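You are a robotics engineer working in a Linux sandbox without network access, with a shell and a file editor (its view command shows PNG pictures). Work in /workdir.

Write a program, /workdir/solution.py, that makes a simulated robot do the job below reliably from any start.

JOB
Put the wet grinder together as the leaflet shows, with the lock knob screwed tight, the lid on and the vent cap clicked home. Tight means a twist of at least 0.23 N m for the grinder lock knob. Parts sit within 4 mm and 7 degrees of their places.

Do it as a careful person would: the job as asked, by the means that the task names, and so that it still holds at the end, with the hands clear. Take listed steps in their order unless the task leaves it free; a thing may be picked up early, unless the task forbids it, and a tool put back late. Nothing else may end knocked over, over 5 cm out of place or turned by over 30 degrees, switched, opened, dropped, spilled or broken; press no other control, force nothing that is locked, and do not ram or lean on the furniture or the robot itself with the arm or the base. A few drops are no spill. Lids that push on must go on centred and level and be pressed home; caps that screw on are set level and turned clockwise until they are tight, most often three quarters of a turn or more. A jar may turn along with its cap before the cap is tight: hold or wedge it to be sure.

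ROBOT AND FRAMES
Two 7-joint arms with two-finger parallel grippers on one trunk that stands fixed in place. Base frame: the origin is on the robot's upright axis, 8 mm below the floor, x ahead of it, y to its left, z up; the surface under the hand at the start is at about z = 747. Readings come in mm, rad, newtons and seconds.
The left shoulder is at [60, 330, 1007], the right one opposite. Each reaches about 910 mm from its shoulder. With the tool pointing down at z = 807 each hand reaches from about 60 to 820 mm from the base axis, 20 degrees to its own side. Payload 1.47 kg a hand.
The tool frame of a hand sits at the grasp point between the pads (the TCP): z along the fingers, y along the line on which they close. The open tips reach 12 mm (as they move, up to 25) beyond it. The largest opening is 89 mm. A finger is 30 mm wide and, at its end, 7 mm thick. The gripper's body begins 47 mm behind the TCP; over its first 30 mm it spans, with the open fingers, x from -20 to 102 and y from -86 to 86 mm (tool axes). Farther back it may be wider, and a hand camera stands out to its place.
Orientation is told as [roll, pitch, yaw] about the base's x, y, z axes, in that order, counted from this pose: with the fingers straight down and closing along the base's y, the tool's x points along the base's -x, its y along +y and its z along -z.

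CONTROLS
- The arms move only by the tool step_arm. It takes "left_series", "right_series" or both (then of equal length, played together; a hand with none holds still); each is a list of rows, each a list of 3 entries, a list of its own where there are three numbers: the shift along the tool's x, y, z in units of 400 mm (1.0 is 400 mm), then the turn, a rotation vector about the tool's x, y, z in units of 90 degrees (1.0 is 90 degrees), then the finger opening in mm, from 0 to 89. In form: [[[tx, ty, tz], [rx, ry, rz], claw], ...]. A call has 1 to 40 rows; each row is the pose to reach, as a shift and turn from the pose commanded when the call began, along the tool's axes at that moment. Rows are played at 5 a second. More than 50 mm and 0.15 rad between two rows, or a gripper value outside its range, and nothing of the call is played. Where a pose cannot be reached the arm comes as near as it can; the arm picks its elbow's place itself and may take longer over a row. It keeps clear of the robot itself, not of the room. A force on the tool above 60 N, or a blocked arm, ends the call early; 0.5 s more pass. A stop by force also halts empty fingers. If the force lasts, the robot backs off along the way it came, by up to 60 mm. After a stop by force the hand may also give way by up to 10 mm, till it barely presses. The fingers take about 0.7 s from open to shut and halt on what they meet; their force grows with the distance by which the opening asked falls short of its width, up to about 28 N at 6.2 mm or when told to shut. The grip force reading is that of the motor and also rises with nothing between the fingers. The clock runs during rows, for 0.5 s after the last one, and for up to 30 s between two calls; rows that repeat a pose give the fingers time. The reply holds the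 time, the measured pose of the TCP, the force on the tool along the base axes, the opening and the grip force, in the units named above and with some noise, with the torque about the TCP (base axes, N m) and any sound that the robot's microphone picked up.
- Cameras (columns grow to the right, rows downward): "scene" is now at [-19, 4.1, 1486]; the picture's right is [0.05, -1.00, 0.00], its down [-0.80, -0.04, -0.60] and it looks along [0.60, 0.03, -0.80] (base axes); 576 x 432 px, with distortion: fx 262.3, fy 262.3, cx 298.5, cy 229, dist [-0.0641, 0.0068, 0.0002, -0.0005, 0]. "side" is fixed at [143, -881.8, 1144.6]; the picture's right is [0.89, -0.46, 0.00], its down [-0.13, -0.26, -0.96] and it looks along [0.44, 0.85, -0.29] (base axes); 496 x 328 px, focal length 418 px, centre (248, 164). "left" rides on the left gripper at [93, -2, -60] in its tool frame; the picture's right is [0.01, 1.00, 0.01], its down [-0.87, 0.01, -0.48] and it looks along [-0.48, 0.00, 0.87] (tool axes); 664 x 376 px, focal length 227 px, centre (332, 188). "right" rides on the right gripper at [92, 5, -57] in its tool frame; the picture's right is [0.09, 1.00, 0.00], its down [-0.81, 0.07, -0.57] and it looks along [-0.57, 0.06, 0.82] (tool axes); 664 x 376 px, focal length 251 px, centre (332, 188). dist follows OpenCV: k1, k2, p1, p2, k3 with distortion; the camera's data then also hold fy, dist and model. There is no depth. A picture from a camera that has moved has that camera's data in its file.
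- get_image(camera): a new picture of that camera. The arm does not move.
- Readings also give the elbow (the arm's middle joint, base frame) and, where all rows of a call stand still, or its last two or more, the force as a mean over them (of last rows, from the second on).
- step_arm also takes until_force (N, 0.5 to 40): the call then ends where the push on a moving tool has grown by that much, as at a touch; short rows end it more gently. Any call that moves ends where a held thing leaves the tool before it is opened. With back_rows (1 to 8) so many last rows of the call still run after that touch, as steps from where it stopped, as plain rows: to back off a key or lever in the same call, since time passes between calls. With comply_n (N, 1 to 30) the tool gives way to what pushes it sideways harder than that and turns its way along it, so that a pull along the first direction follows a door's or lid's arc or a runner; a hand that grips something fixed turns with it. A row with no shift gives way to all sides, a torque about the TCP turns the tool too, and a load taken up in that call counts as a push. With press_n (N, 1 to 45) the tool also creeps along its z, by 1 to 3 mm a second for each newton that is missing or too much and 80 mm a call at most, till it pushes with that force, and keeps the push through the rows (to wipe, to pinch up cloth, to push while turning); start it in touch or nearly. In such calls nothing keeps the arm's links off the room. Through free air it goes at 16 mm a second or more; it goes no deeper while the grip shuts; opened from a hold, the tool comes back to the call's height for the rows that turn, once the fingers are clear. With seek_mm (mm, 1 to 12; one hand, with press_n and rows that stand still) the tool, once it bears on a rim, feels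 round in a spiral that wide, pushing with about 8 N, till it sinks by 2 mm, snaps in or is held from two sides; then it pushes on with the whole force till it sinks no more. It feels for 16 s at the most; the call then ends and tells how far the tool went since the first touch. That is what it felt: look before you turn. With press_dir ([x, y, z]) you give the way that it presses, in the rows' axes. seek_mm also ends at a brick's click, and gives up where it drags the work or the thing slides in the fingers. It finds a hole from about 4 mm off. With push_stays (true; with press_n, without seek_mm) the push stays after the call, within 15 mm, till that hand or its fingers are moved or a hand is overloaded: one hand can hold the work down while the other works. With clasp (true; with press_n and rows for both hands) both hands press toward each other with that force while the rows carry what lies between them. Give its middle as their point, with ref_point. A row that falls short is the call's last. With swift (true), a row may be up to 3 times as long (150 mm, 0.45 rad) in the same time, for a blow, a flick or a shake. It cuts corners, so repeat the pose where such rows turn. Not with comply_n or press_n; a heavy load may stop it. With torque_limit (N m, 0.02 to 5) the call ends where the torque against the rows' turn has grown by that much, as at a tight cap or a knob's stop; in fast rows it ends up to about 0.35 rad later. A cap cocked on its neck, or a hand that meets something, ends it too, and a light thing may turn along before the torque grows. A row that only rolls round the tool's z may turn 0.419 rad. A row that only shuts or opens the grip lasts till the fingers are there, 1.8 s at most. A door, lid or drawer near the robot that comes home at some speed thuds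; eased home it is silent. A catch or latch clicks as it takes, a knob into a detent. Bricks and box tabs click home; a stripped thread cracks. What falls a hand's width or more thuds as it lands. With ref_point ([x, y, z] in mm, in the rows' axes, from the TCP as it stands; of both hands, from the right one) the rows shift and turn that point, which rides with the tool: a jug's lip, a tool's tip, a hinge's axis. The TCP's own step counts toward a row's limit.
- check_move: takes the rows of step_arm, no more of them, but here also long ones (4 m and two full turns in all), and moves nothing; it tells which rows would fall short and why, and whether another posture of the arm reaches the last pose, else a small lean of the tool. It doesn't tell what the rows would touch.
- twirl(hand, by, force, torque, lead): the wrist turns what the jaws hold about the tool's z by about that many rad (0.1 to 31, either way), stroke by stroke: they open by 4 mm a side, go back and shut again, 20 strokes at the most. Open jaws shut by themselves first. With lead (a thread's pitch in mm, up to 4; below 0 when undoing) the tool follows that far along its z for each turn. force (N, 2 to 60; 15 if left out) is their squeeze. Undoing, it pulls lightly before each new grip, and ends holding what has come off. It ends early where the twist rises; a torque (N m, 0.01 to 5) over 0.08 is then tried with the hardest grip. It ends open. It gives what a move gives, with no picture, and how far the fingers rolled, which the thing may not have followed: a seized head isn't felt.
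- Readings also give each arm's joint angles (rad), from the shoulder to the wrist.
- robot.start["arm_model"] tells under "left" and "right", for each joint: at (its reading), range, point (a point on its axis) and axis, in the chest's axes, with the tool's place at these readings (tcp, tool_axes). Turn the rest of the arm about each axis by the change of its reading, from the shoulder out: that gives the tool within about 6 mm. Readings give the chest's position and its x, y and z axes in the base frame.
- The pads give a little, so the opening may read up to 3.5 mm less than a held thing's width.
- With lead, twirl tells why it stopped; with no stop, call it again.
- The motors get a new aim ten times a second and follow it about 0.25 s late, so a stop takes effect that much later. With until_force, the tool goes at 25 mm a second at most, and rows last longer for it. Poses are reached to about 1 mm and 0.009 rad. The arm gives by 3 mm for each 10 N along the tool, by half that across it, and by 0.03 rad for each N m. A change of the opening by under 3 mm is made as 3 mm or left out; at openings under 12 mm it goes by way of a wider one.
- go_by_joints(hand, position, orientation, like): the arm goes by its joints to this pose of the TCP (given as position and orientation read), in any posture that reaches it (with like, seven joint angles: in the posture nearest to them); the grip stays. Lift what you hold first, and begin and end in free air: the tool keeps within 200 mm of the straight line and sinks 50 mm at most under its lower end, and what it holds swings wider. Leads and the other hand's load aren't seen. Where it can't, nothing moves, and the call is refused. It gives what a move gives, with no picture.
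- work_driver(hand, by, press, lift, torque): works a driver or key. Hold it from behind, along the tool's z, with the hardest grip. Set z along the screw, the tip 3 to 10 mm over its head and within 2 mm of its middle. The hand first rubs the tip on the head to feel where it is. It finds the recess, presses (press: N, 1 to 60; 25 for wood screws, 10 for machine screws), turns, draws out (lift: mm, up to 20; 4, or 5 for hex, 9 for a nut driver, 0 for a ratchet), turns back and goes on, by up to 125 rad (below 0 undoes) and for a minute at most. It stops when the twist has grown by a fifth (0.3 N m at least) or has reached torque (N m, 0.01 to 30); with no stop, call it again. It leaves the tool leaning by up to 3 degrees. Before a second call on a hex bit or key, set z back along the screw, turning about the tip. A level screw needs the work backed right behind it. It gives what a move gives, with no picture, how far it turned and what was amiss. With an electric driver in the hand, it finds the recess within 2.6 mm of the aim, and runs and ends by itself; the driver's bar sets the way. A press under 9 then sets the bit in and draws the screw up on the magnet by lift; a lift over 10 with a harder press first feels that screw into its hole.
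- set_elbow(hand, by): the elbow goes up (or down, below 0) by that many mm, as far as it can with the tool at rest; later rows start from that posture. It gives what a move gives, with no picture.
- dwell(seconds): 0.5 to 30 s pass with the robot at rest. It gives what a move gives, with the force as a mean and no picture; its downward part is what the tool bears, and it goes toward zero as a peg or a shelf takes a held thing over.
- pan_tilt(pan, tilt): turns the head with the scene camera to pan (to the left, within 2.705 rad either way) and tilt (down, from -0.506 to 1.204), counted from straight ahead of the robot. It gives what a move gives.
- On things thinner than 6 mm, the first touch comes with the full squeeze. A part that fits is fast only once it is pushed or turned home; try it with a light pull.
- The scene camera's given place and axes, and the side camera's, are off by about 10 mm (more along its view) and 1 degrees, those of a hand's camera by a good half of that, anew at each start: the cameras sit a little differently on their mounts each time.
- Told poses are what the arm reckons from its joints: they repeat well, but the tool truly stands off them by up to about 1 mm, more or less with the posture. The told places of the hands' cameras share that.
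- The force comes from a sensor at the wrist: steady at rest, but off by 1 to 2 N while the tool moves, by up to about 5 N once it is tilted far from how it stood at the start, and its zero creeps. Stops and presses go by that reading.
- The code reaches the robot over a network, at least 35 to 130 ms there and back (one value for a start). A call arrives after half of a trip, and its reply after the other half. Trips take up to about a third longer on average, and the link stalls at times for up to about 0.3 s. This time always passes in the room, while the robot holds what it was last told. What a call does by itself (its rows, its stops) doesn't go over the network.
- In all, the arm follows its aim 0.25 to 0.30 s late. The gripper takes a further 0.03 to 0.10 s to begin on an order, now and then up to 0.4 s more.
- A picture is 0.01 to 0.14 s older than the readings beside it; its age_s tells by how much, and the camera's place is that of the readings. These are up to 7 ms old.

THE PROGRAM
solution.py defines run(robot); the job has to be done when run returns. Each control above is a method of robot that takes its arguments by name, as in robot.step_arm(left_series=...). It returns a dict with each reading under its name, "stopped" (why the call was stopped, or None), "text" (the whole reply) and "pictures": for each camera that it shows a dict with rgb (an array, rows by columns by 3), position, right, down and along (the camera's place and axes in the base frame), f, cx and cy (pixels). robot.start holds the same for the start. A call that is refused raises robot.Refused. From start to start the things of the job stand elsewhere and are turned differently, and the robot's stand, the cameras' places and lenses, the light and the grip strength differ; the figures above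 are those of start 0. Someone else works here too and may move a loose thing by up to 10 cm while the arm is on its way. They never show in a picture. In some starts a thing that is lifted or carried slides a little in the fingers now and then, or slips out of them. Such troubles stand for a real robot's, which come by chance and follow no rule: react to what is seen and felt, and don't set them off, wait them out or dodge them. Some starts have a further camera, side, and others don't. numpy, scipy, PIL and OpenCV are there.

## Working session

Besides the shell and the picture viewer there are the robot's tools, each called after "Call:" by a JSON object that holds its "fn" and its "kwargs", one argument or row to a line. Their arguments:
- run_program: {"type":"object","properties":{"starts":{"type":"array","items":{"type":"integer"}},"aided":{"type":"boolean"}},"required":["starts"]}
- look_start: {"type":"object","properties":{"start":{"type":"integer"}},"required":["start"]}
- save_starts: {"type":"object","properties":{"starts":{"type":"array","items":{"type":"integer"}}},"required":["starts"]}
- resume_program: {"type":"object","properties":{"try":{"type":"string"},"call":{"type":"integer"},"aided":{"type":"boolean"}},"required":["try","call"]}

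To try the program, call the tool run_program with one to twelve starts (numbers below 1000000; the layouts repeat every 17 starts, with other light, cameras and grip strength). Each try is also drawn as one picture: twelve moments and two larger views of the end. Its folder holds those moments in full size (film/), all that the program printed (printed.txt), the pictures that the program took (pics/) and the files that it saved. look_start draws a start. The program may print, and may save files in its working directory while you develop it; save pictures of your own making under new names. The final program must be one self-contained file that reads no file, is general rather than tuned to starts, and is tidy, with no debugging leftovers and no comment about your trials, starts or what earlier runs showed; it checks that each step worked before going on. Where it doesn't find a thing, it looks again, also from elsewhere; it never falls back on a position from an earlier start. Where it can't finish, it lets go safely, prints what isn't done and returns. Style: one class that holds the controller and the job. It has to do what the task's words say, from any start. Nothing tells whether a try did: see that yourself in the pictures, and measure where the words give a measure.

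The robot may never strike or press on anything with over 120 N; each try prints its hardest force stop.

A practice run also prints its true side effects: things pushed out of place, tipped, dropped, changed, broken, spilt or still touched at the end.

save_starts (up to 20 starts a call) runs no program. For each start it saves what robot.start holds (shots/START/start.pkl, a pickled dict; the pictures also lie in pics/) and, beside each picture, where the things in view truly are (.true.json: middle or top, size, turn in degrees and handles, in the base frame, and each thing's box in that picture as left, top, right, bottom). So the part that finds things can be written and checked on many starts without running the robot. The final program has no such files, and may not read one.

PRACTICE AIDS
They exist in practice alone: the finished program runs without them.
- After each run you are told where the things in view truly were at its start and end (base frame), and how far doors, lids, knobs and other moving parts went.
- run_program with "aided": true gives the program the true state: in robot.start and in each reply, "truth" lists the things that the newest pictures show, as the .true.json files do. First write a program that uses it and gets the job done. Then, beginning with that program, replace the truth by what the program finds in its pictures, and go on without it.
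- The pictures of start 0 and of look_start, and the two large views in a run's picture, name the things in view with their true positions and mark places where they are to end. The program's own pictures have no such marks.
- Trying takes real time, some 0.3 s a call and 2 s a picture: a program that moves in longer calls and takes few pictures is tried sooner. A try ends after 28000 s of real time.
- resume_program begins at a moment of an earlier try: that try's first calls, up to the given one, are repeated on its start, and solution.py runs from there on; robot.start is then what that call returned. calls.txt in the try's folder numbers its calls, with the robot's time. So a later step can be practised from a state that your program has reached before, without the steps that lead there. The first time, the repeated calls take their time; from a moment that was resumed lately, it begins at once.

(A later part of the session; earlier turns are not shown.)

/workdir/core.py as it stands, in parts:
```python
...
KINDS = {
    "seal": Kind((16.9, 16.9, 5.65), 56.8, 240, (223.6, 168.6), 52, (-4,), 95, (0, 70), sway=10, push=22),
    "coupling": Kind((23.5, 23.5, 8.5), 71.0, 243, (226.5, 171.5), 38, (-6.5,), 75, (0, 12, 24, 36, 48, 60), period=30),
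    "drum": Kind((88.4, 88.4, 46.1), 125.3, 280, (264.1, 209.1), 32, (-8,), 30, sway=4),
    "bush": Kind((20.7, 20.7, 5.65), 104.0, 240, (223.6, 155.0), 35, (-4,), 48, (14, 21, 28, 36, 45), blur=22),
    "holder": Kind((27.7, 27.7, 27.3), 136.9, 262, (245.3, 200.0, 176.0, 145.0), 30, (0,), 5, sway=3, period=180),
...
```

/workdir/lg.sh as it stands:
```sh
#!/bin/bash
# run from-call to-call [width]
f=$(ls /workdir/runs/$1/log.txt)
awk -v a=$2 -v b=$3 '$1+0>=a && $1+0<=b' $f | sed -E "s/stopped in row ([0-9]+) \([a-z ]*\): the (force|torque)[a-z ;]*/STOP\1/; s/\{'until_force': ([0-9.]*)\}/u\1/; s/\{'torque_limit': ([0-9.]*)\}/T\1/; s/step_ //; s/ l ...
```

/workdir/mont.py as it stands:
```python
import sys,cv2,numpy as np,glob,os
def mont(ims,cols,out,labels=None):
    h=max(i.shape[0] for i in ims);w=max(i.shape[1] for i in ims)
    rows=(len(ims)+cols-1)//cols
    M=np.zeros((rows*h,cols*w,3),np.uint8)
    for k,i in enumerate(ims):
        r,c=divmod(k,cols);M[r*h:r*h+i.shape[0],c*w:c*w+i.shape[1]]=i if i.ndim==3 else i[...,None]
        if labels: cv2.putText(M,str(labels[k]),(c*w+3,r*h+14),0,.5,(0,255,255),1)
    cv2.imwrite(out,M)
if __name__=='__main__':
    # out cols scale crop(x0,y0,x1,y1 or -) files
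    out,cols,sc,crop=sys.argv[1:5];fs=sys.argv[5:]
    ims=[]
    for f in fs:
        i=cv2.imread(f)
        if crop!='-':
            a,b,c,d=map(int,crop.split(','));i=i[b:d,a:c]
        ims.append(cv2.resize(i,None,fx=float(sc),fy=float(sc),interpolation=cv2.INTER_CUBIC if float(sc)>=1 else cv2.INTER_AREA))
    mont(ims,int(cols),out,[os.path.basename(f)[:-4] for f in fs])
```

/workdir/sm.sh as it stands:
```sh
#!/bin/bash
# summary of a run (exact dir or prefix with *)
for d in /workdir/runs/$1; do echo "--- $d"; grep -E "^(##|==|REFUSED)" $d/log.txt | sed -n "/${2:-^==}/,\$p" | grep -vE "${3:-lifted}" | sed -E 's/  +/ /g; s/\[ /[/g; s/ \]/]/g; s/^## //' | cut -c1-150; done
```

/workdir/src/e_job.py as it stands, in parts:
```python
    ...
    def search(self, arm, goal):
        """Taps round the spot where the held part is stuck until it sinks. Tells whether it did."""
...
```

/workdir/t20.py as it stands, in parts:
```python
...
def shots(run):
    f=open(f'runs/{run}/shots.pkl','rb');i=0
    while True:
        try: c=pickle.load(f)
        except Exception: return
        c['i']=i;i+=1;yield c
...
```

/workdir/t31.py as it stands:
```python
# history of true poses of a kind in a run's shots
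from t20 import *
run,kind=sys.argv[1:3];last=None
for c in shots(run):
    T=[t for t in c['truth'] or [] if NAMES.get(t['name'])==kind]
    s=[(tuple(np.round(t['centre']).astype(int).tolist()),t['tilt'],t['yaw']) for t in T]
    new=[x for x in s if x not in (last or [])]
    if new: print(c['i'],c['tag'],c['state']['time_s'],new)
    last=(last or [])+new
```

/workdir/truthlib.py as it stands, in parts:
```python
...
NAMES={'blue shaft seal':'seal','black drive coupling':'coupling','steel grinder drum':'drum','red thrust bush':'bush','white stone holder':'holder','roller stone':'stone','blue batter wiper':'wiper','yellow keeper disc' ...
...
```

```bash
cd /workdir && X='lifted|base base|hover|sight holder'; for s in 24 25 27 29; do ./sm.sh 032_start$s '== .* stone' "$X" | sed '/== .* wiper/,$d' | sed -E 's/next\[[^]]*\] //; s/ stone / /' | awk '/dev drop/{f=1} /^==|^---/{f=0} f||/^---/'; done
```

```text
--- /workdir/runs/032_start24
395 SETBACK dev drop stone
407 p64 find w0.80 0.17 [-162. 97.2 31.] t 0.0 err [-1.6 -1. 1.7] tilt 90 yaw 78.9 169.0
413 p65 sight 0.19 [-161.2 100.6 31.] t 0.0 err [-0.1 2.4 1.7] tilt 90 yaw 79.3 169.0
418 p66 sight 0.2 [-161.2 101.1 31.] t 0.0 err [-0. 2.8 1.7] tilt 90 yaw 79.3 169.0
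421 p67 sight 0.19 [-161.7 101.4 31.] t 0.0 err [-0.5 3.3 1.7] tilt 90 yaw 79.3 169.0
431 p68 held 0.3 [0.4 -79.4 245.9] t 0.2 moved [0.1 0.5 -0.5] err [0.8 4.5 1.6] tilt 90 yaw 78.6 -9.0
440 lowered True 0.7/0 r az 79 lean -0 roll -0 [0.3 -44.3 129.9] err [1.2 3.9 1.2] tilt 90 yaw -4.0
457 SETBACK dev drop stone
468 p73 find w0.82 0.19 [-168.6 -35.4 31.] t 0.0 err [-0.2 0.7 1.7] tilt 90 yaw -129.7 132.0
473 p74 sight 0.18 [-169.3 -37.3 31.] t 0.0 err [-1.4 -1. 1.7] tilt 90 yaw -128.7 132.0
476 p75 sight 0.18 [-169.5 -37.5 31.] t 0.0 err [-1.6 -1.2 1.7] tilt 90 yaw -128.5 132.0
477 SETBACK the fingers met something at the stone
489 p78 find w0.82 0.19 [-168.5 -35.4 31.] t 0.0 err [-0.1 0.7 1.7] tilt 90 yaw -129.0 132.0
495 p79 sight 0.19 [-170.2 -36.6 31.] t 0.0 err [-2.1 -0.2 1.7] tilt 90 yaw -128.9 132.0
498 p80 sight 0.2 [-170.3 -37.2 31.] t 0.0 err [-2.3 -0.7 1.7] tilt 90 yaw -128.6 132.0
499 SETBACK the fingers met something at the stone
511 p83 find w0.82 0.19 [-168.4 -35.3 31.] t 0.0 err [-0. 0.8 1.7] tilt 90 yaw -129.3 132.0
515 p84 sight 0.21 [-167.9 -33.3 31.] t 0.0 err [0.8 2.8 1.7] tilt 90 yaw -128.2 132.0
518 p85 sight 0.21 [-168.1 -32.9 31.] t 0.0 err [0.8 3.2 1.7] tilt 90 yaw -128.2 132.0
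527 p86 held 0.07 [-0.7 46.6 247.5] t 0.2 moved [0. 0. 1.] err [0.8 3.4 2.3] tilt 90 yaw -101.0 167.0
532 lowered True 18.0/18 r az 81 lean 5 roll 0 [-1.7 46.6 145.9] err [0. 3.6 2.] tilt 90 yaw 169.0
539 pushed -1.1 0 [-1.8 46.3 128.1] err [0.9 2.3 0.4] tilt 90 yaw 171.0
--- /workdir/runs/032_start25
494 SETBACK dev drop stone
505 p64 find w0.75 0.19 [-159.6 98.3 31.] t 0.0 err [0.3 0.2 0.] tilt 90 yaw 82.6 173.0
509 p65 sight 0.2 [-161.1 99.2 31.] t 0.0 err [-1.2 1.2 0.] tilt 90 yaw 82.7 173.0
512 p66 sight 0.19 [-160.9 99.3 31.] t 0.0 err [-1. 1.4 0.] tilt 90 yaw 82.4 173.0
521 p67 held 0.16 [-0.5 79.7 244.9] t 0.3 moved [0. 0.1 -1.2] err [0. -1. -1.3] tilt 90 yaw -97.2 -8.0
527 lowered True -1.0/0 l az -97 lean 0 roll 0 [1.1 46.2 128.2] err [-0.5 -1.4 -0.9] tilt 90 yaw -8.0
545 SETBACK dev drop stone
558 p72 find w0.75 0.13 [-138. -20.8 27.2] t 95.5 err [-1.8 0.1 -0.] tilt 33 yaw 147.7 96.0
558 STOPOVER 66 [503.1 42.2 775.7] az -54 lean 66 roll -2 onward False
564 p73 sight 0.09 [-138. -21.3 27.2] t 95.5 err [-1.8 -0.5 -0.] tilt 33 yaw 137.4 96.0
564 SETBACK the is not where it was
576 p76 find w0.77 0.12 [-137.7 -21.4 26.7] t 92.6 err [-1.5 -0.7 -0.5] tilt 33 yaw -164.6 96.0
576 STOPOVER 66 [507.1 43.3 784.1] az -73 lean 60 roll -6 onward False
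581 p77 sight 0.12 [-136.6 -21.3 26.7] t 92.7 err [-0.4 -0.8 -0.6] tilt 33 yaw -152.0 96.0
584 p78 sight 0.13 [-136.8 -20.6 26.7] t 92.6 err [-0.5 0. -0.6] tilt 33 yaw -137.9 96.0
585 SETBACK the fingers met something at the stone
596 p81 find w0.77 0.12 [-137.8 -21.3 26.6] t 84.4 err [-1.6 -0.6 -0.6] tilt 33 yaw -151.0 96.0
596 STOPOVER 66 [506.8 42. 785.3] az -72 lean 68 roll -6 onward False
602 p82 sight 0.12 [-138.4 -20.1 26.6] t 84.5 err [-2.2 0.8 -0.6] tilt 33 yaw -140.8 96.0
605 p83 sight 0.11 [-138.2 -20.2 26.6] t 84.6 err [-1.9 0.7 -0.6] tilt 33 yaw -129.1 96.0
606 SETBACK the fingers met something at the stone
618 p86 find w0.77 0.13 [-138. -21.4 26.6] t 96.3 err [-0.9 -0.7 -0.6] tilt 33 yaw -168.7 97.0
618 STOPOVER 66 [507.2 43.5 784.] az -75 lean 60 roll -6 onward False
623 p87 sight 0.12 [-137.1 -20.8 26.6] t 96.2 err [0.2 -0.1 -0.6] tilt 33 yaw 173.8 97.0
626 p88 sight 0.13 [-136.9 -20.5 26.6] t 96.2 err [0.4 0.2 -0.6] tilt 33 yaw 165.6 97.0
627 SETBACK the fingers met something at the stone
638 p91 find w0.76 0.13 [-137.9 -21.5 26.2] t 87.6 err [-0.8 -0.7 -1.] tilt 33 yaw -161.4 97.0
638 STOPOVER 66 [502.4 40.2 775.6] az -49 lean 67 roll -6 onward False
644 p92 sight 0.11 [-138.2 -21. 26.2] t 87.6 err [-1.1 -0.1 -1.] tilt 33 yaw -145.3 97.0
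647 p93 sight 0.1 [-137.8 -21. 26.2] t 87.6 err [-0.6 -0.2 -1.] tilt 33 yaw -146.7 97.0
647 SETBACK the is not where it was
--- /workdir/runs/032_start27
476 SETBACK dev drop stone
487 p69 find w0.78 0.19 [-159.2 105.7 31.] t 0.0 err [0.9 0.1 -1.1] tilt 90 yaw 90.9 -179.0
491 p70 sight 0.18 [-159.5 106.4 31.] t 0.0 err [0.4 0.8 -1.1] tilt 90 yaw 90.6 -179.0
494 p71 sight 0.18 [-159.6 106.7 31.] t 0.0 err [0.4 1.1 -1.1] tilt 90 yaw 90.3 -179.0
503 p72 held 0.24 [0.4 79.5 247.4] t 0.4 moved [0. -0.1 1.] err [-0.2 -1.4 0.3] tilt 90 yaw -86.6 4.0
513 lowered True 1.4/0 l az -87 lean -0 roll 0 [0.2 44.5 130.6] err [-0.4 -0.8 0.5] tilt 90 yaw 2.0
530 SETBACK dev drop stone
541 p77 find w0.72 0.12 [-182.2 67.2 26.6] t 98.0 err [2. -0.3 -1.8] tilt 32 yaw -52.7 -92.0
541 STOPOVER 65 [393.7 210.6 788.1] az -96 lean 68 roll 6 onward False
546 p78 sight 0.11 [-183.2 69.6 26.6] t 97.7 err [0.8 2.2 -1.8] tilt 32 yaw -33.9 -92.0
549 p79 sight 0.1 [-183.5 71. 26.6] t 97.7 err [0.3 3.6 -1.8] tilt 32 yaw -27.5 -92.0
550 STOPOVER 65 [387.3 213.6 795.3] az -71 lean 69 roll 5 onward False
554 p80 sight 0.12 [-183. 69.3 26.6] t 98.1 err [1. 1.8 -1.8] tilt 32 yaw -12.4 -92.0
557 p81 sight 0.11 [-183.1 66.1 26.6] t 97.9 err [1. -1.5 -1.8] tilt 32 yaw -13.1 -92.0
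558 STOPOVER 65 [380.7 189.9 795.4] az 27 lean 68 roll -5 onward False
559 UNWIND left
566 p82 sight 0.11 [-181.9 67.3 26.6] t 98.0 err [2.3 -0.2 -1.8] tilt 32 yaw -30.7 -92.0
569 p83 sight 0.13 [-181.8 67.8 26.6] t 98.4 err [2.3 0.4 -1.8] tilt 32 yaw -33.9 -92.0
570 SETBACK the fingers met something at the stone
582 p86 find w0.75 0.1 [-180.8 66.8 25.9] t 90.3 err [2.4 -0.6 -2.5] tilt 33 yaw 23.4 -87.0
582 STOPOVER 65 [387. 185.1 787.7] az 61 lean 66 roll -3 onward False
586 p87 sight 0.11 [-180.4 66. 25.9] t 90.2 err [2.9 -1.5 -2.5] tilt 33 yaw 26.7 -87.0
589 p88 sight 0.11 [-180.4 66.1 25.9] t 90.2 err [2.9 -0.4 -2.5] tilt 33 yaw 36.4 -88.0
590 SETBACK the fingers met something at the stone
601 p91 find w0.75 0.11 [-181.1 66.5 27.1] t 86.1 err [2.2 -0. -1.3] tilt 33 yaw 26.8 -88.0
601 STOPOVER 65 [382.6 187.5 788.8] az 41 lean 58 roll -2 onward False
605 p92 sight 0.11 [-181.2 66.5 27.1] t 86.0 err [2.1 0. -1.3] tilt 33 yaw 29.2 -88.0
608 p93 sight 0.12 [-182.2 67.4 27.1] t 86.0 err [1.9 -0.1 -2.3] tilt 35 yaw 39.9 -89.0
609 SETBACK the fingers met something at the stone
620 p96 find w0.76 0.11 [-178.4 61.3 26.9] t 84.8 err [2.3 0.8 -1.5] tilt 32 yaw -3.9 -86.0
620 STOPOVER 65 [395.3 205.8 788.] az -84 lean 69 roll 5 onward False
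624 p97 sight 0.12 [-179.4 62.1 26.8] t 84.6 err [1.1 1.5 -1.5] tilt 32 yaw -0.7 -86.0
627 p98 sight 0.1 [-179.4 62. 26.8] t 84.3 err [1.2 1.5 -1.5] tilt 32 yaw 5.1 -86.0
627 SETBACK the is not where it was
638 p101 find w0.75 0.11 [-178.5 61.3 26.8] t 87.7 err [2.2 0.8 -1.5] tilt 32 yaw -6.2 -86.0
638 STOPOVER 65 [390.7 204.9 794.9] az -64 lean 62 roll 4 onward False
642 p102 sight 0.1 [-179.5 61.1 26.8] t 87.6 err [1.1 0.4 -1.5] tilt 32 yaw 6.9 -86.0
642 SETBACK the is not where it was
--- /workdir/runs/032_start29
412 SETBACK dev drop stone
423 p68 find w0.74 0.19 [-160. 0.4 31.] t 0.0 err [-0.9 -1.5 0.3] tilt 90 yaw -84.7 -175.0
428 p69 sight 0.18 [-160.2 -0.4 31.] t 0.0 err [-1. -2.4 0.3] tilt 90 yaw -85.1 -175.0
431 p70 sight 0.2 [-160.2 -0.1 31.] t 0.0 err [-1. -2.1 0.3] tilt 90 yaw -85.3 -175.0
440 p71 held 0.21 [-0.5 80.9 246.1] t 0.1 moved [0. 0.1 -1.1] err [0.2 -2.3 -0.2] tilt 90 yaw -84.3 -174.0
449 lowered True -0.2/0 l az -84 lean 0 roll 0 [-0. 45.4 129.] err [-0.2 -2.2 -0.8] tilt 90 yaw -173.0
466 SETBACK dev drop stone
477 p76 find w0.71 0.11 [-152.5 162.7 26.4] t 86.7 err [-0.7 -2.9 -1.4] tilt 32 yaw -107.6 95.0
477 STOPOVER 64 [419.8 220.1 775.] az -149 lean 66 roll 3 onward False
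481 p77 sight 0.11 [-150.6 162.3 26.4] t 86.7 err [1.2 -3.2 -1.4] tilt 32 yaw -93.7 95.0
484 p78 sight 0.09 [-150.4 163.4 26.4] t 86.5 err [2.3 -3.1 -1.4] tilt 33 yaw -80.3 93.0
484 SETBACK the is not where it was
495 p81 find w0.73 0.1 [-334.2 542.1 19.7] t 0.0 err [-225.7 365.8 -8.3] tilt 33 yaw -80.2 93.0
499 p82 sight 0.02 [-329.2 536.5 19.7] t 0.0 err [-220. 360.6 -8.3] tilt 33 yaw -67.1 93.0
499 SETBACK the is not where it was
535 p92 find w0.63 0.13 [-150.3 174. 31.] t 0.0 err [1.4 7.9 3.3] tilt 33 yaw 77.4 93.0
541 p93 sight 0.12 [-153.1 174. 31.] t 0.0 err [-1.5 7.5 3.3] tilt 33 yaw 81.5 93.0
544 p94 sight 0.1 [-153.2 172.1 31.] t 0.0 err [-1.4 5.6 3.3] tilt 33 yaw 80.9 93.0
544 SETBACK the is not where it was
581 p104 find w0.63 0.13 [-150.1 174.7 31.] t 0.0 err [1.6 8.4 3.3] tilt 33 yaw 78.0 93.0
586 p105 sight 0.14 [-153.5 173.8 31.] t 0.0 err [-1.9 7.2 3.3] tilt 33 yaw 69.7 93.0
591 p106 sight 0.12 [-151.2 173.9 31.] t 0.0 err [0.5 7.5 3.3] tilt 33 yaw 70.3 94.0
594 p107 sight 0.11 [-153. 173. 31.] t 0.0 err [-1.3 6.4 3.3] tilt 33 yaw 76.6 94.0
603 p108 held 0.07 [-0.4 -81.7 250.5] t 0.4 moved [0.1 -0.9 3.9] err [-2.1 6.5 10.4] tilt 33 yaw 95.6 108.0
653 lowered False 50.1/0 l az 94 lean 0 roll 0 [1.1 -50.8 177.6] err [-0.6 7.6 5.3] tilt 35 yaw 107.0
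657 p109 held 0.09 [-0.1 -83.7 246.9] t 0.3 moved [0.3 -3. 0.9] err [-1.3 3.8 6.7] tilt 35 yaw 95.8 108.0
706 lowered False 50.0/0 l az 97 lean 0 roll 0 [1.3 -51.1 177.6] err [-1.2 7.1 5.3] tilt 35 yaw 110.0
707 SETBACK the sticks above its place
749 p119 find w0.63 0.12 [108.2 35.8 31.] t 0.0 err [112.5 -0.2 -101.7] tilt 90 yaw 42.4 -173.0
749 SETBACK no hold takes the to its place
```

```bash
cd /workdir && X='lifted|base base|hover|sight holder|lowered True'; for s in 21 31 33; do ./sm.sh 032_start$s '== .* wiper' "$X" | sed '/== .* keeper/,$d' | sed -E 's/next\[[^]]*\] //; s/ wiper / /; s/ p[0-9]+ / /' | awk '/dev drop/{f=1} /^==|^---/{f=0} f||/^---/' | head -34; done; grep -n "60 N\|force on the tool" runs/032_start31/log.txt | cut -c1-250 | head -3
```

```text
--- /workdir/runs/032_start21
493 SETBACK dev drop wiper
504 find w0.62 0.32 [-167. -32.5 7.4] t 82.0 err [0.3 0.6 -0.3] tilt 82 yaw 20.7 -159.0
504 find w0.53 0.38 [-144.5 -88.9 16.7] t 82.4 err [0.8 0.4 0.] tilt 82 yaw -33.3 147.0
509 sight 0.33 [-167.3 -33. 7.4] t 82.2 err [0.1 0.1 -0.3] tilt 82 yaw 21.2 -159.0
512 sight 0.43 [-167.1 -33.1 7.4] t 82.4 err [0.3 0. -0.2] tilt 82 yaw 21.4 -159.0
522 held 0.41 [-48.9 -32.8 248.6] t 0.1 moved [-0. 0.4 -0.6] err [0.2 -0. 0.2] tilt 1 yaw 4.7 -176.0
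534 seated 0.35 [-48.6 -0. 134.2] t 0.1 moved [-0.1 0.1 1.6] err [-1. -0.5 1.7] tilt 3 yaw 5.6 -175.0
619 SETBACK dev drop wiper
630 find w0.64 0.39 [-139.6 -70.1 13.5] t 98.2 err [0.8 -0.6 -1.2] tilt 102 yaw -20.1 160.0
630 STOPOVER 62 [478.7 -58.1 777.3] az -21 lean 33 roll 8 onward False
634 sight 0.36 [-140.6 -69.2 13.5] t 98.1 err [-0.3 0.2 -1.1] tilt 102 yaw -20.2 160.0
637 sight 0.34 [-140.7 -69.2 13.5] t 98.1 err [-0.4 0.2 -1.1] tilt 102 yaw -20.2 160.0
REFUSED the robot refused a move (it found no way there; nothing moved) {'hand': 'right', 'position': [422.75236596240086, 208.61801098180948, 815.135
657 sight 0.33 [-179.9 212.1 5.6] t 89.8 err [-1.3 0. -0.1] tilt 90 yaw 119.6 -61.0
660 sight 0.33 [-179.7 212.1 5.4] t 90.2 err [-1.1 -0. -0.2] tilt 90 yaw 118.8 -61.0
669 held 0.43 [48. 33.4 248.8] t 0.2 moved [0.1 -1. -0.1] err [-0.7 -0.3 -0.6] tilt 1 yaw -174.7 5.0
682 seated 0.27 [48.5 -0.8 131.5] t 0.2 moved [0. 0.2 -1.1] err [0.1 -1.4 -1.1] tilt 2 yaw -176.4 6.0
--- /workdir/runs/032_start31
570 SETBACK dev drop wiper
582 find w0.67 0.33 [-121.2 -124.7 14.3] t 73.0 err [8.9 0.1 -1.4] tilt 107 yaw -89.3 91.0
587 sight 0.28 [-121.8 -124.5 14.3] t 73.3 err [8.3 0.3 -1.4] tilt 107 yaw -89.7 91.0
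590 sight 0.27 [-122.2 -124.7 14.3] t 73.2 err [7.9 0.1 -1.4] tilt 107 yaw -90.1 91.0
593 SETBACK the fingers missed the wiper
606 find w0.68 0.3 [-125.9 -126.7 8.7] t 98.6 err [1.3 -1.4 -6.2] tilt 106 yaw -82.4 97.0
606 find w0.56 0.37 [-164.5 -62.8 31.5] t 0.0 err [0. -0.6 -0.4] tilt 0 yaw 15.9 -164.0
606 SETBACK no hold takes the to its place
615 find w0.68 0.34 [-126.5 -125. 11.9] t 101.2 err [0.5 0.3 -2.9] tilt 106 yaw -84.5 97.0
615 find w0.56 0.33 [-164.5 -62.5 31.5] t 0.0 err [-0.1 -0.3 -0.4] tilt 0 yaw 15.8 -164.0
621 sight 0.55 [-164. -62.1 31.5] t 0.4 err [0.4 0.2 -0.4] tilt 0 yaw 16.4 -164.0
624 sight 0.56 [-164. -62.2 31.5] t 0.4 err [0.4 0.1 -0.4] tilt 0 yaw 16.3 -164.0
630 SETBACK dev drop wiper
641 find w0.63 0.29 [-125.7 -125.2 7.5] t 94.8 err [1.4 0.1 -7.5] tilt 106 yaw -82.8 97.0
641 find w0.51 0.26 [-181.4 -64.5 31.5] t 0.0 err [0.6 1. -0.4] tilt 0 yaw 15.1 -165.0
647 dragged [-26. -31. 0.] [-125.7 -125.2 7.5] err [11.4 19.1 -8.5] tilt 90 yaw 95.0
648 SETBACK no hold takes the to its place
659 find w0.57 0.39 [-137.2 -144.1 13.5] t 89.2 err [0.2 0.4 -2.2] tilt 90 yaw -84.6 95.0
664 dragged [-26. -31. 0.] [-137.2 -144.1 13.5] err [0.2 1.4 -2.2] tilt 90 yaw 95.0
665 SETBACK no hold takes the to its place
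676 find w0.58 0.41 [-137.2 -144.8 13.] t 89.1 err [0.3 0.6 -2.8] tilt 90 yaw -84.7 95.0
681 dragged [-26. -31. 0.] [-137.2 -144.8 13.] err [0.3 0.6 -2.8] tilt 90 yaw 95.0
682 SETBACK no hold takes the to its place
--- /workdir/runs/032_start33
567 SETBACK dev drop wiper
578 find w0.56 0.28 [-152.7 -139.2 31.5] t 0.0 err [-0.4 -3.7 -1.3] tilt 7 yaw -5.3 175.0
578 NOT FOUND [(np.float32(0.44), np.float64(0.13)), (np.float32(0.44), np.float64(0.12))]
584 sight 0.46 [-153.7 -135.5 31.5] t 6.9 err [-1. 0.2 -1.3] tilt 7 yaw -5.4 175.0
587 sight 0.46 [-153.8 -138. 31.5] t 2.0 err [-1.4 -2.3 -1.3] tilt 7 yaw -5.4 175.0
588 SETBACK the fingers met something at the wiper
600 find w0.55 0.34 [-152.7 -138.5 31.6] t 0.0 err [-0.3 -3. -1.2] tilt 7 yaw -5.5 175.0
604 sight 0.44 [-152.8 -137.2 31.6] t 3.8 err [-0.2 -1.5 -1.2] tilt 7 yaw -5.2 175.0
607 sight 0.37 [-153.1 -140.7 31.6] t 3.3 err [-0.8 -5.1 -1.2] tilt 7 yaw -5.1 175.0
608 SETBACK the fingers met something at the wiper
619 find w0.54 0.34 [-152.7 -138.6 31.6] t 0.0 err [-0.3 -3. -1.2] tilt 7 yaw -5.5 175.0
625 sight 0.42 [-152.5 -137.2 31.6] t 4.2 err [0.1 -1.6 -1.2] tilt 7 yaw -6.1 175.0
628 sight 0.35 [-152.2 -137.1 31.6] t 3.6 err [0.4 -1.6 -1.2] tilt 7 yaw -7.1 175.0
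629 SETBACK the fingers met something at the wiper
641 find w0.51 0.34 [-152.3 -138.9 31.6] t 0.0 err [0.1 -3.3 -1.2] tilt 8 yaw -5.5 175.0
645 sight 0.49 [-150.9 -136.8 31.6] t 5.4 err [1.7 -1.4 -1.2] tilt 8 yaw -6.1 175.0
648 sight 0.42 [-150.7 -136.3 31.6] t 7.3 err [2. -0.9 -1.2] tilt 8 yaw -5.3 175.0
649 SETBACK the fingers met something at the wiper
660 find w0.51 0.35 [-152.3 -138.6 31.6] t 0.0 err [0.1 -3.1 -1.2] tilt 7 yaw -5.5 175.0
664 sight 0.49 [-151.8 -140.5 31.6] t 2.8 err [0.4 -5. -1.2] tilt 7 yaw -5.0 175.0
667 sight 0.5 [-152.2 -140.9 31.6] t 3.2 err [0. -5.4 -1.2] tilt 7 yaw -5.0 175.0
677 held 0.27 [-82.6 1.6 248.4] t 0.2 moved [0.6 -0.1 0.] err [-0.9 -0.9 5.3] tilt 2 yaw -6.6 174.0
693 seated 0.38 [-48. -1. 133.9] t 0.0 moved [-0. -0.1 1.3] err [0.6 0.5 0.3] tilt 2 yaw -6.2 175.0
80:94 171.2 step_ l [589.6  86.3 955.9] az 80 lean 50 roll 0 F [0.5, 0.0, -1.0] [0.16, -0.08, 0.01] o 35.3 27.8 {'until_force': 3} stopped in row 2 (left hand): the force on the tool changed by as much as was asked; the c 
108:121 224.7 step_ l [593.2 111.1 911.4] az -100 lean 60 roll 0 F [0.4, -0.7, 0.7] [0.12, 0.04, -0.12] o 34.9 24.1 {'until_force': 3} stopped in row 2 (left hand): the force on the tool changed by as much as was asked; the c 
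172:189 341.7 step_ l [596.9 101.2 946.8] az -130 lean 45 roll 0 F [-2.0, -1.5, 1.7] [0.1, -0.06, -0.06] o 48.7 24.8 {'until_force': 3} stopped in row 4 (left hand): the force on the tool changed by as much as was asked; the c 
```

```bash
cd /workdir && grep -H "stopped in" runs/032_*/log.txt | grep -v "by as much as was asked" | sed -E 's/runs.032_//; s/.log.txt//' | cut -c1-230; ./lg.sh 032_start31 660 665 150; ./sm.sh 032_start33 '== .* wiper' "lifted|base base|hover|sight holder" | tail -22 | sed -E 's/next\[[^]]*\] //; s/ wiper / /; s/ p[0-9]+ / /'
```

```text
start17:867 1394.6 step_ r [ 662.4 -138.5  931.5] az 14 lean 23 roll -0 F [-0.2, 0.2, 2.1] [0.02, -0.03, -0.02] o 0.0 20.9 {'press_n': 44.0} stopped in row 12 (right hand): the arm was blocked; the commanded pose is now the measur
start26:944 1560.9 step_ l [ 590.  -106.4  925. ] az -32 lean 23 roll 0 F [-2.1, 1.5, 3.8] [0.08, 0.14, 0.02] o 0.0 22.1 {'press_n': 44.0} stopped in row 12 (left hand): the arm was blocked; the commanded pose is now the measured 
start31:647 1234.3 step_ l [448.5 -75.  809.3] az -0 lean 30 roll 0 F [-0.3, -0.5, 0.4] [-0.02, -0.04, 0.02] o 0.0 20.3 {'press_n': 3.5} stopped in row 14 (left hand): the force on the tool passed its limit at 60 N (the reading {'
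start32:812 1578.4 step_ r [ 681.1 -253.1  917. ] az 47 lean 35 roll 0 F [-0.7, -0.3, 0.4] [0.0, -0.08, -0.02] o 7.9 0.1  stopped in row 3 (right hand): the held thing left the tool; the commanded pose is now the {'heard': 'thud'}
660 go_by r [465.8 -68.8 905.8] az -45 25 0 F [-0.2,1.3,0.1] [-0.17,-0.03,-0.03] o 88.8 0.0 
661 r [465.8 -68.8 906. ] az -45 25 0 F [-0.2,1.4,0.1] [-0.19,-0.01,-0.03] o 0.0 19.4 
662 r [465.8 -68.8 827.3] az -45 25 0 F [-0.2,1.6,0.2] [-0.23,-0.02,-0.05] o 0.0 19.7 u3 
663 r [465.9 -68.9 807.6] az -45 25 0 F [-0.4,1.6,0.0] [-0.21,-0.05,-0.03] o 0.0 19.3 u2.5 
664 r [ 439.9 -100.2 797.7] az -45 25 0 F [-0.1,1.6,0.1] [-0.22,0.0,-0.05] o 0.0 18.8 {'press_n': 3.5} 
665 r [ 439.8 -100.1 828.2] az -45 25 0 F [0.1,1.5,0.0] [-0.21,0.02,-0.05] o 0.0 19.4 
729 find w0.65 0.36 [-135.2 -133.4 14.6] t 87.9 err [1.1 -0.4 -1.5] tilt 90 yaw 54.9 -125.0
729 SETBACK no hold takes the to its place
738 find w0.65 0.38 [-135.3 -133.3 16.5] t 89.1 err [1. -0.2 0.3] tilt 90 yaw 54.9 -125.0
738 STOPOVER 63 [498.5 -42.6 790.4] az 55 lean 29 roll 1 onward False
744 sight 0.37 [-136.3 -133.4 16.4] t 89.1 err [-0. -0.2 0.3] tilt 90 yaw 55.2 -125.0
747 sight 0.38 [-136.4 -133.3 16.4] t 88.9 err [-0.1 -0.1 0.3] tilt 90 yaw 55.2 -125.0
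748 SETBACK the fingers met something at the wiper
760 find w0.66 0.37 [-135.3 -133.3 15.7] t 88.7 err [1. -0.2 -0.4] tilt 90 yaw 54.9 -125.0
760 STOPOVER 63 [498.4 -42.5 789.6] az 55 lean 29 roll 1 onward False
766 sight 0.37 [-136.3 -133.4 15.7] t 88.9 err [-0. -0.2 -0.4] tilt 90 yaw 55.0 -125.0
769 sight 0.38 [-136.1 -133.6 15.7] t 88.9 err [0.1 -0.4 -0.4] tilt 90 yaw 55.1 -125.0
770 SETBACK the fingers met something at the wiper
782 find w0.66 0.37 [-135.3 -133.5 15.9] t 88.8 err [0.9 -0.4 -0.3] tilt 90 yaw 54.8 -125.0
782 STOPOVER 63 [498.3 -42.8 789.7] az 55 lean 29 roll 1 onward False
787 sight 0.39 [-135.6 -133.4 15.9] t 89.0 err [0.6 -0.3 -0.3] tilt 90 yaw 54.8 -125.0
790 sight 0.4 [-135.7 -133.3 15.9] t 88.9 err [0.6 -0.2 -0.3] tilt 90 yaw 54.6 -125.0
791 SETBACK the fingers met something at the wiper
802 find w0.66 0.38 [-135.5 -133.5 16.2] t 88.6 err [0.7 -0.4 0.1] tilt 90 yaw 54.8 -125.0
802 STOPOVER 63 [498. -42.7 790.1] az 55 lean 29 roll 1 onward False
808 sight 0.37 [-136.2 -133.5 16.2] t 88.7 err [-0. -0.3 0.] tilt 90 yaw 55.0 -125.0
811 sight 0.37 [-136.4 -133.3 16.1] t 88.6 err [-0.2 -0.1 0.] tilt 90 yaw 55.2 -125.0
812 SETBACK the fingers met something at the wiper
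```

```bash
cd /workdir && for s in 17 32; do grep -n "slipped" runs/032_start$s/log.txt | cut -c1-80; done; n=$(grep -m1 slipped runs/032_start17/log.txt | awk '{print $2}'); ./lg.sh 032_start17 $((n-5)) $n 150; n=$(grep -m1 slipped runs/032_start32/log.txt | awk '{print $2}'); ./lg.sh 032_start32 $((n-5)) $n 150; ./lg.sh 032_start32 808 812 150; python t31.py 032_start17 drum; python t31.py 032_start32 keeper; grep -h " held " runs/0{26,27,28,32}_*/log.txt | python -c "
import sys,re,numpy as np
for l in sys.stdin:
    m=np.array(re.search(r'moved \[(.*?)\]',l).group(1).split(),float)
    if np.linalg.norm(m)>3.2: print(re.sub(r' +',' ',l)[:140].strip())"
```

```text
184:## 206 SETBACK the drum slipped out of the fingers
618:## 675 SETBACK the keeper slipped out of the fingers
731:## 812 SETBACK the spring slipped out of the fingers
201 l [698.6 332.5 829.4] az 91 40 0 F [0.2,0.0,0.2] [0.01,0.04,0.03] o 35.9 0.0 u3 
202 l [698.5 332.5 824.9] az 91 40 -0 F [0.1,0.2,-0.2] [0.02,0.03,0.02] o 35.9 0.3 u3 
203 l [698.6 332.4 824.9] az 91 40 -0 F [0.6,0.1,0.0] [0.03,0.05,0.03] o 23.1 27.8 
204 l [697. 333.7 834.6] az 91 40 -0 F [-0.5,0.1,-12.8] [-0.01,0.0,-0.01] o 23.1 27.9 
205 l [698.5 332.4 879.2] az 91 40 0 F [0.4,0.3,-12.2] [-0.08,0.04,0.03] o 23.1 28.3 
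206 go_by l [602.5 279. 997.5] az 43 36 -0 F [-2.1,1.5,1.1] [-0.16,-0.15,-0.16] o 12.0 0.1 stopped (left hand): the held thing left the tool; the comm
670 r [ 409.7 -324.7 773.4] az 107 30 0 F [-0.3,0.0,-0.1] [0.0,-0.05,-0.03] o 68.6 0.0 u3 
671 r [ 409.7 -324.7 773.4] az 107 30 -0 F [-0.3,-0.3,0.1] [0.02,-0.02,-0.03] o 54.5 24.0 
672 r [ 409.6 -324.7 786.4] az 107 30 -0 F [-0.6,-0.1,-0.2] [0.0,-0.09,-0.06] o 54.5 23.0 
673 r [ 409.9 -324.3 827.2] az 107 30 -0 F [-0.3,0.3,-0.3] [-0.05,-0.05,-0.03] o 54.1 23.6 
674 r [ 409.2 -324.5 855.9] az 107 30 -0 F [0.2,-0.1,-0.5] [0.02,0.02,0.0] o 54.1 23.3 
675 go_by r [ 426.2 -321.2 860.1] az 102 30 -0 F [-0.3,0.4,0.1] [-0.06,-0.04,-0.01] o 44.9 0.0 stopped (right hand): the held thing left the tool; the
808 r [ 680.9 -252.3 777.9] az 47 35 0 F [-0.3,-0.1,-0.2] [0.02,-0.05,0.0] o 30.7 0.1 u3 
809 r [ 680.8 -252.3 777.8] az 47 35 0 F [-0.3,-0.3,-0.4] [0.05,-0.06,0.01] o 16.8 22.6 
810 r [ 681.1 -252.4 791.4] az 47 35 0 F [-0.3,0.1,0.1] [-0.04,-0.02,-0.03] o 16.8 22.1 
811 r [ 680.3 -252.6 831.7] az 47 35 0 F [-0.2,0.7,0.2] [-0.11,-0.01,-0.05] o 16.8 23.0 
812 r [ 681.1 -253.1 917. ] az 47 35 0 F [-0.7,-0.3,0.4] [0.0,-0.08,-0.02] o 7.9 0.1 stopped in row 3 (right hand): the held thing left the tool; the 
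0 survey 9.9 [((698, 341, 805), 0, 119.0)]
20 seal 191.5 [((699, 341, 805), 0, 119.0)]
37 drum 341.9 [((628, 289, 805), 0, 80.0)]
42 drum 380.9 [((625, -2, 1068), 4, -156.0)]
43 drum 414.4 [((660, 6, 884), 0, -155.0)]
155 lid 1601.5 [((660, 6, 884), 0, -159.0)]
0 survey 9.7 [((409, -323, 749), 0, -6.0)]
20 seal 190.9 [((410, -323, 749), 0, -6.0)]
108 keeper 1252.0 [((409, -324, 749), 0, -5.0)]
113 keeper 1287.9 [((418, -324, 749), 0, 4.0)]
118 keeper 1318.7 [((676, -20, 1016), 0, 130.0)]
119 keeper 1338.2 [((708, -6, 915), 0, 130.0)]
## 706 p67 held wiper 0.36 [ 40.1 -1.3 242. ] t 0.2 moved [-8.2 -0.8 -6.4] err [-3.5 -0.5 -6.9] tilt 1 yaw -174.5 5.0
## 575 p73 held vent 0.45 [ -31.4 -163. 186.4] t 0.1 moved [-1. -0.6 -3. ] err [-1.4 0. -2.6] tilt 0
## 105 p18 held coupling 0.42 [ -0. 32.6 267.3] t 0.3 moved [-0.2 -0.9 -4.5] err [ 0.3 -0.2 -1.3] tilt 5
## 163 p23 held drum 0.34 [-33.9 1. 305.1] t 0.7 moved [ 0.8 -0. -5. ] err [ 0. -0.5 1.4] tilt 3
## 550 p67 held vent 0.46 [ -24.4 -120.1 185.8] t 0.1 moved [-0.5 0.6 -3.2] err [-0.6 -0.5 -1.6] tilt 0
## 58 p14 held vent 0.48 [ -35.5 -155. 186.1] t 0.2 moved [-1.5 -0.5 -4.2] err [-0.6 -0.3 -1.6] tilt 0
## 661 p73 held lid 0.21 [-26.5 -15.8 293.1] t 0.5 moved [2.7 2. 2.1] err [ 0.7 0.1 -0.7] tilt 1
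## 202 p31 held drum 0.41 [ -0.2 34.7 297.9] t 0.1 moved [ -0.1 -0.6 -11.9] err [-0.2 -0.8 0.9] tilt 1Traceback (most recent call last):
  File "<string>", line 4, in <module>
    m=np.array(re.search(r'moved \[(.*?)\]',l).group(1).split(),float)
               ^^^^^^^^^^^^^^^^^^^^^^^^^^^^^^^^^^^^^
AttributeError: 'NoneType' object has no attribute 'group'
```

```bash
cd /workdir && sed -n '/^def map_points/,/^def drawn/p;/^def support/,/^def nearest/p' src/b_vision.py; grep -n "def thaw" -A14 truthlib.py; cat > t49.py <<'E'
# crops round a kind: run:kind:shot ...
from t20 import *
from mont import mont
ims=[];lab=[]
for a in sys.argv[1:]:
    run,k,n=a.split(':');c=next(c for c in shots('032_start'+run if run.isdigit() else run) if c['i']==int(n))
    T=[t for t in c['truth'] if NAMES.get(t['name'])==k]
    m=min([np.array(t['centre']) for t in T],key=lambda p:p[2])-c['position']
    u,v=c['cx']+c['f']*(m@c['right'])/(m@c['along']),c['cy']+c['f']*(m@c['down'])/(m@c['along'])
    r=int(c['f']*2*max(KINDS[k].half)/(m@c['along']))
    im=np.pad(np.array(c['rgb']),((300,300),(300,300),(0,0)))[int(v)+300-r:int(v)+300+r,int(u)+300-r:int(u)+300+r]
    ims.append(cv2.resize(im,(200,200),interpolation=cv2.INTER_CUBIC));lab.append(a)
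mont(ims,6,'v/a.png',lab)
E
python t49.py 21:spring:122 21:spring:123 21:spring:124 21:spring:125 24:spring:151 24:spring:152 25:stone:70 25:stone:71 25:stone:72 31:wiper:88 31:wiper:89 19:knob:121
```

```text
def map_points(height):
    """The cells of a level map of the work place."""
    x, y = np.meshgrid(np.arange(200, 950, CELL), np.arange(-720, 720, CELL))
    return np.dstack([x, y, np.full(x.shape, height)])


def drawn(view, solids, others):
def support(kind, frame, scale, views, others, shifts=np.zeros((1, 3))):
    """How well the views show a thing's edges, for each shift of its pose."""
    total, count = np.zeros(len(shifts)), np.full(len(shifts), 12.0)
    for view in views:
        points, _, normals = drawn(view, placed(kind, frame, scale), others)
        if len(points):
            pixels, (u, v) = project(view, points + shifts[:, None]), normals.T
            total += (sample(cues(view, kind).grain, pixels) * np.c_[u * u - v * v, 2 * u * v]).sum((1, 2))
            count += sample(view.free, pixels).sum(1)
    return total / count


def nearest_edges(view, kind, pixels, normals, reach):
24:def thaw(b):
25-    base,scale,parts,arms=pickle.loads(b)
26-    for p in parts:
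27-        if not hasattr(p,'fastenings'): p.fastenings=0 if p.fast else FASTENINGS[p.kind]
28-        if not hasattr(p,'slot'):
29-            p.slot=p.setbacks=0
30-            if p.done and p.kind in SLOTS: p.slot=min(SLOTS[p.kind],key=lambda s:abs((heading(base)+180+s-heading(p.pose)+180)%360-180))
31-    return base,scale,parts,arms
```

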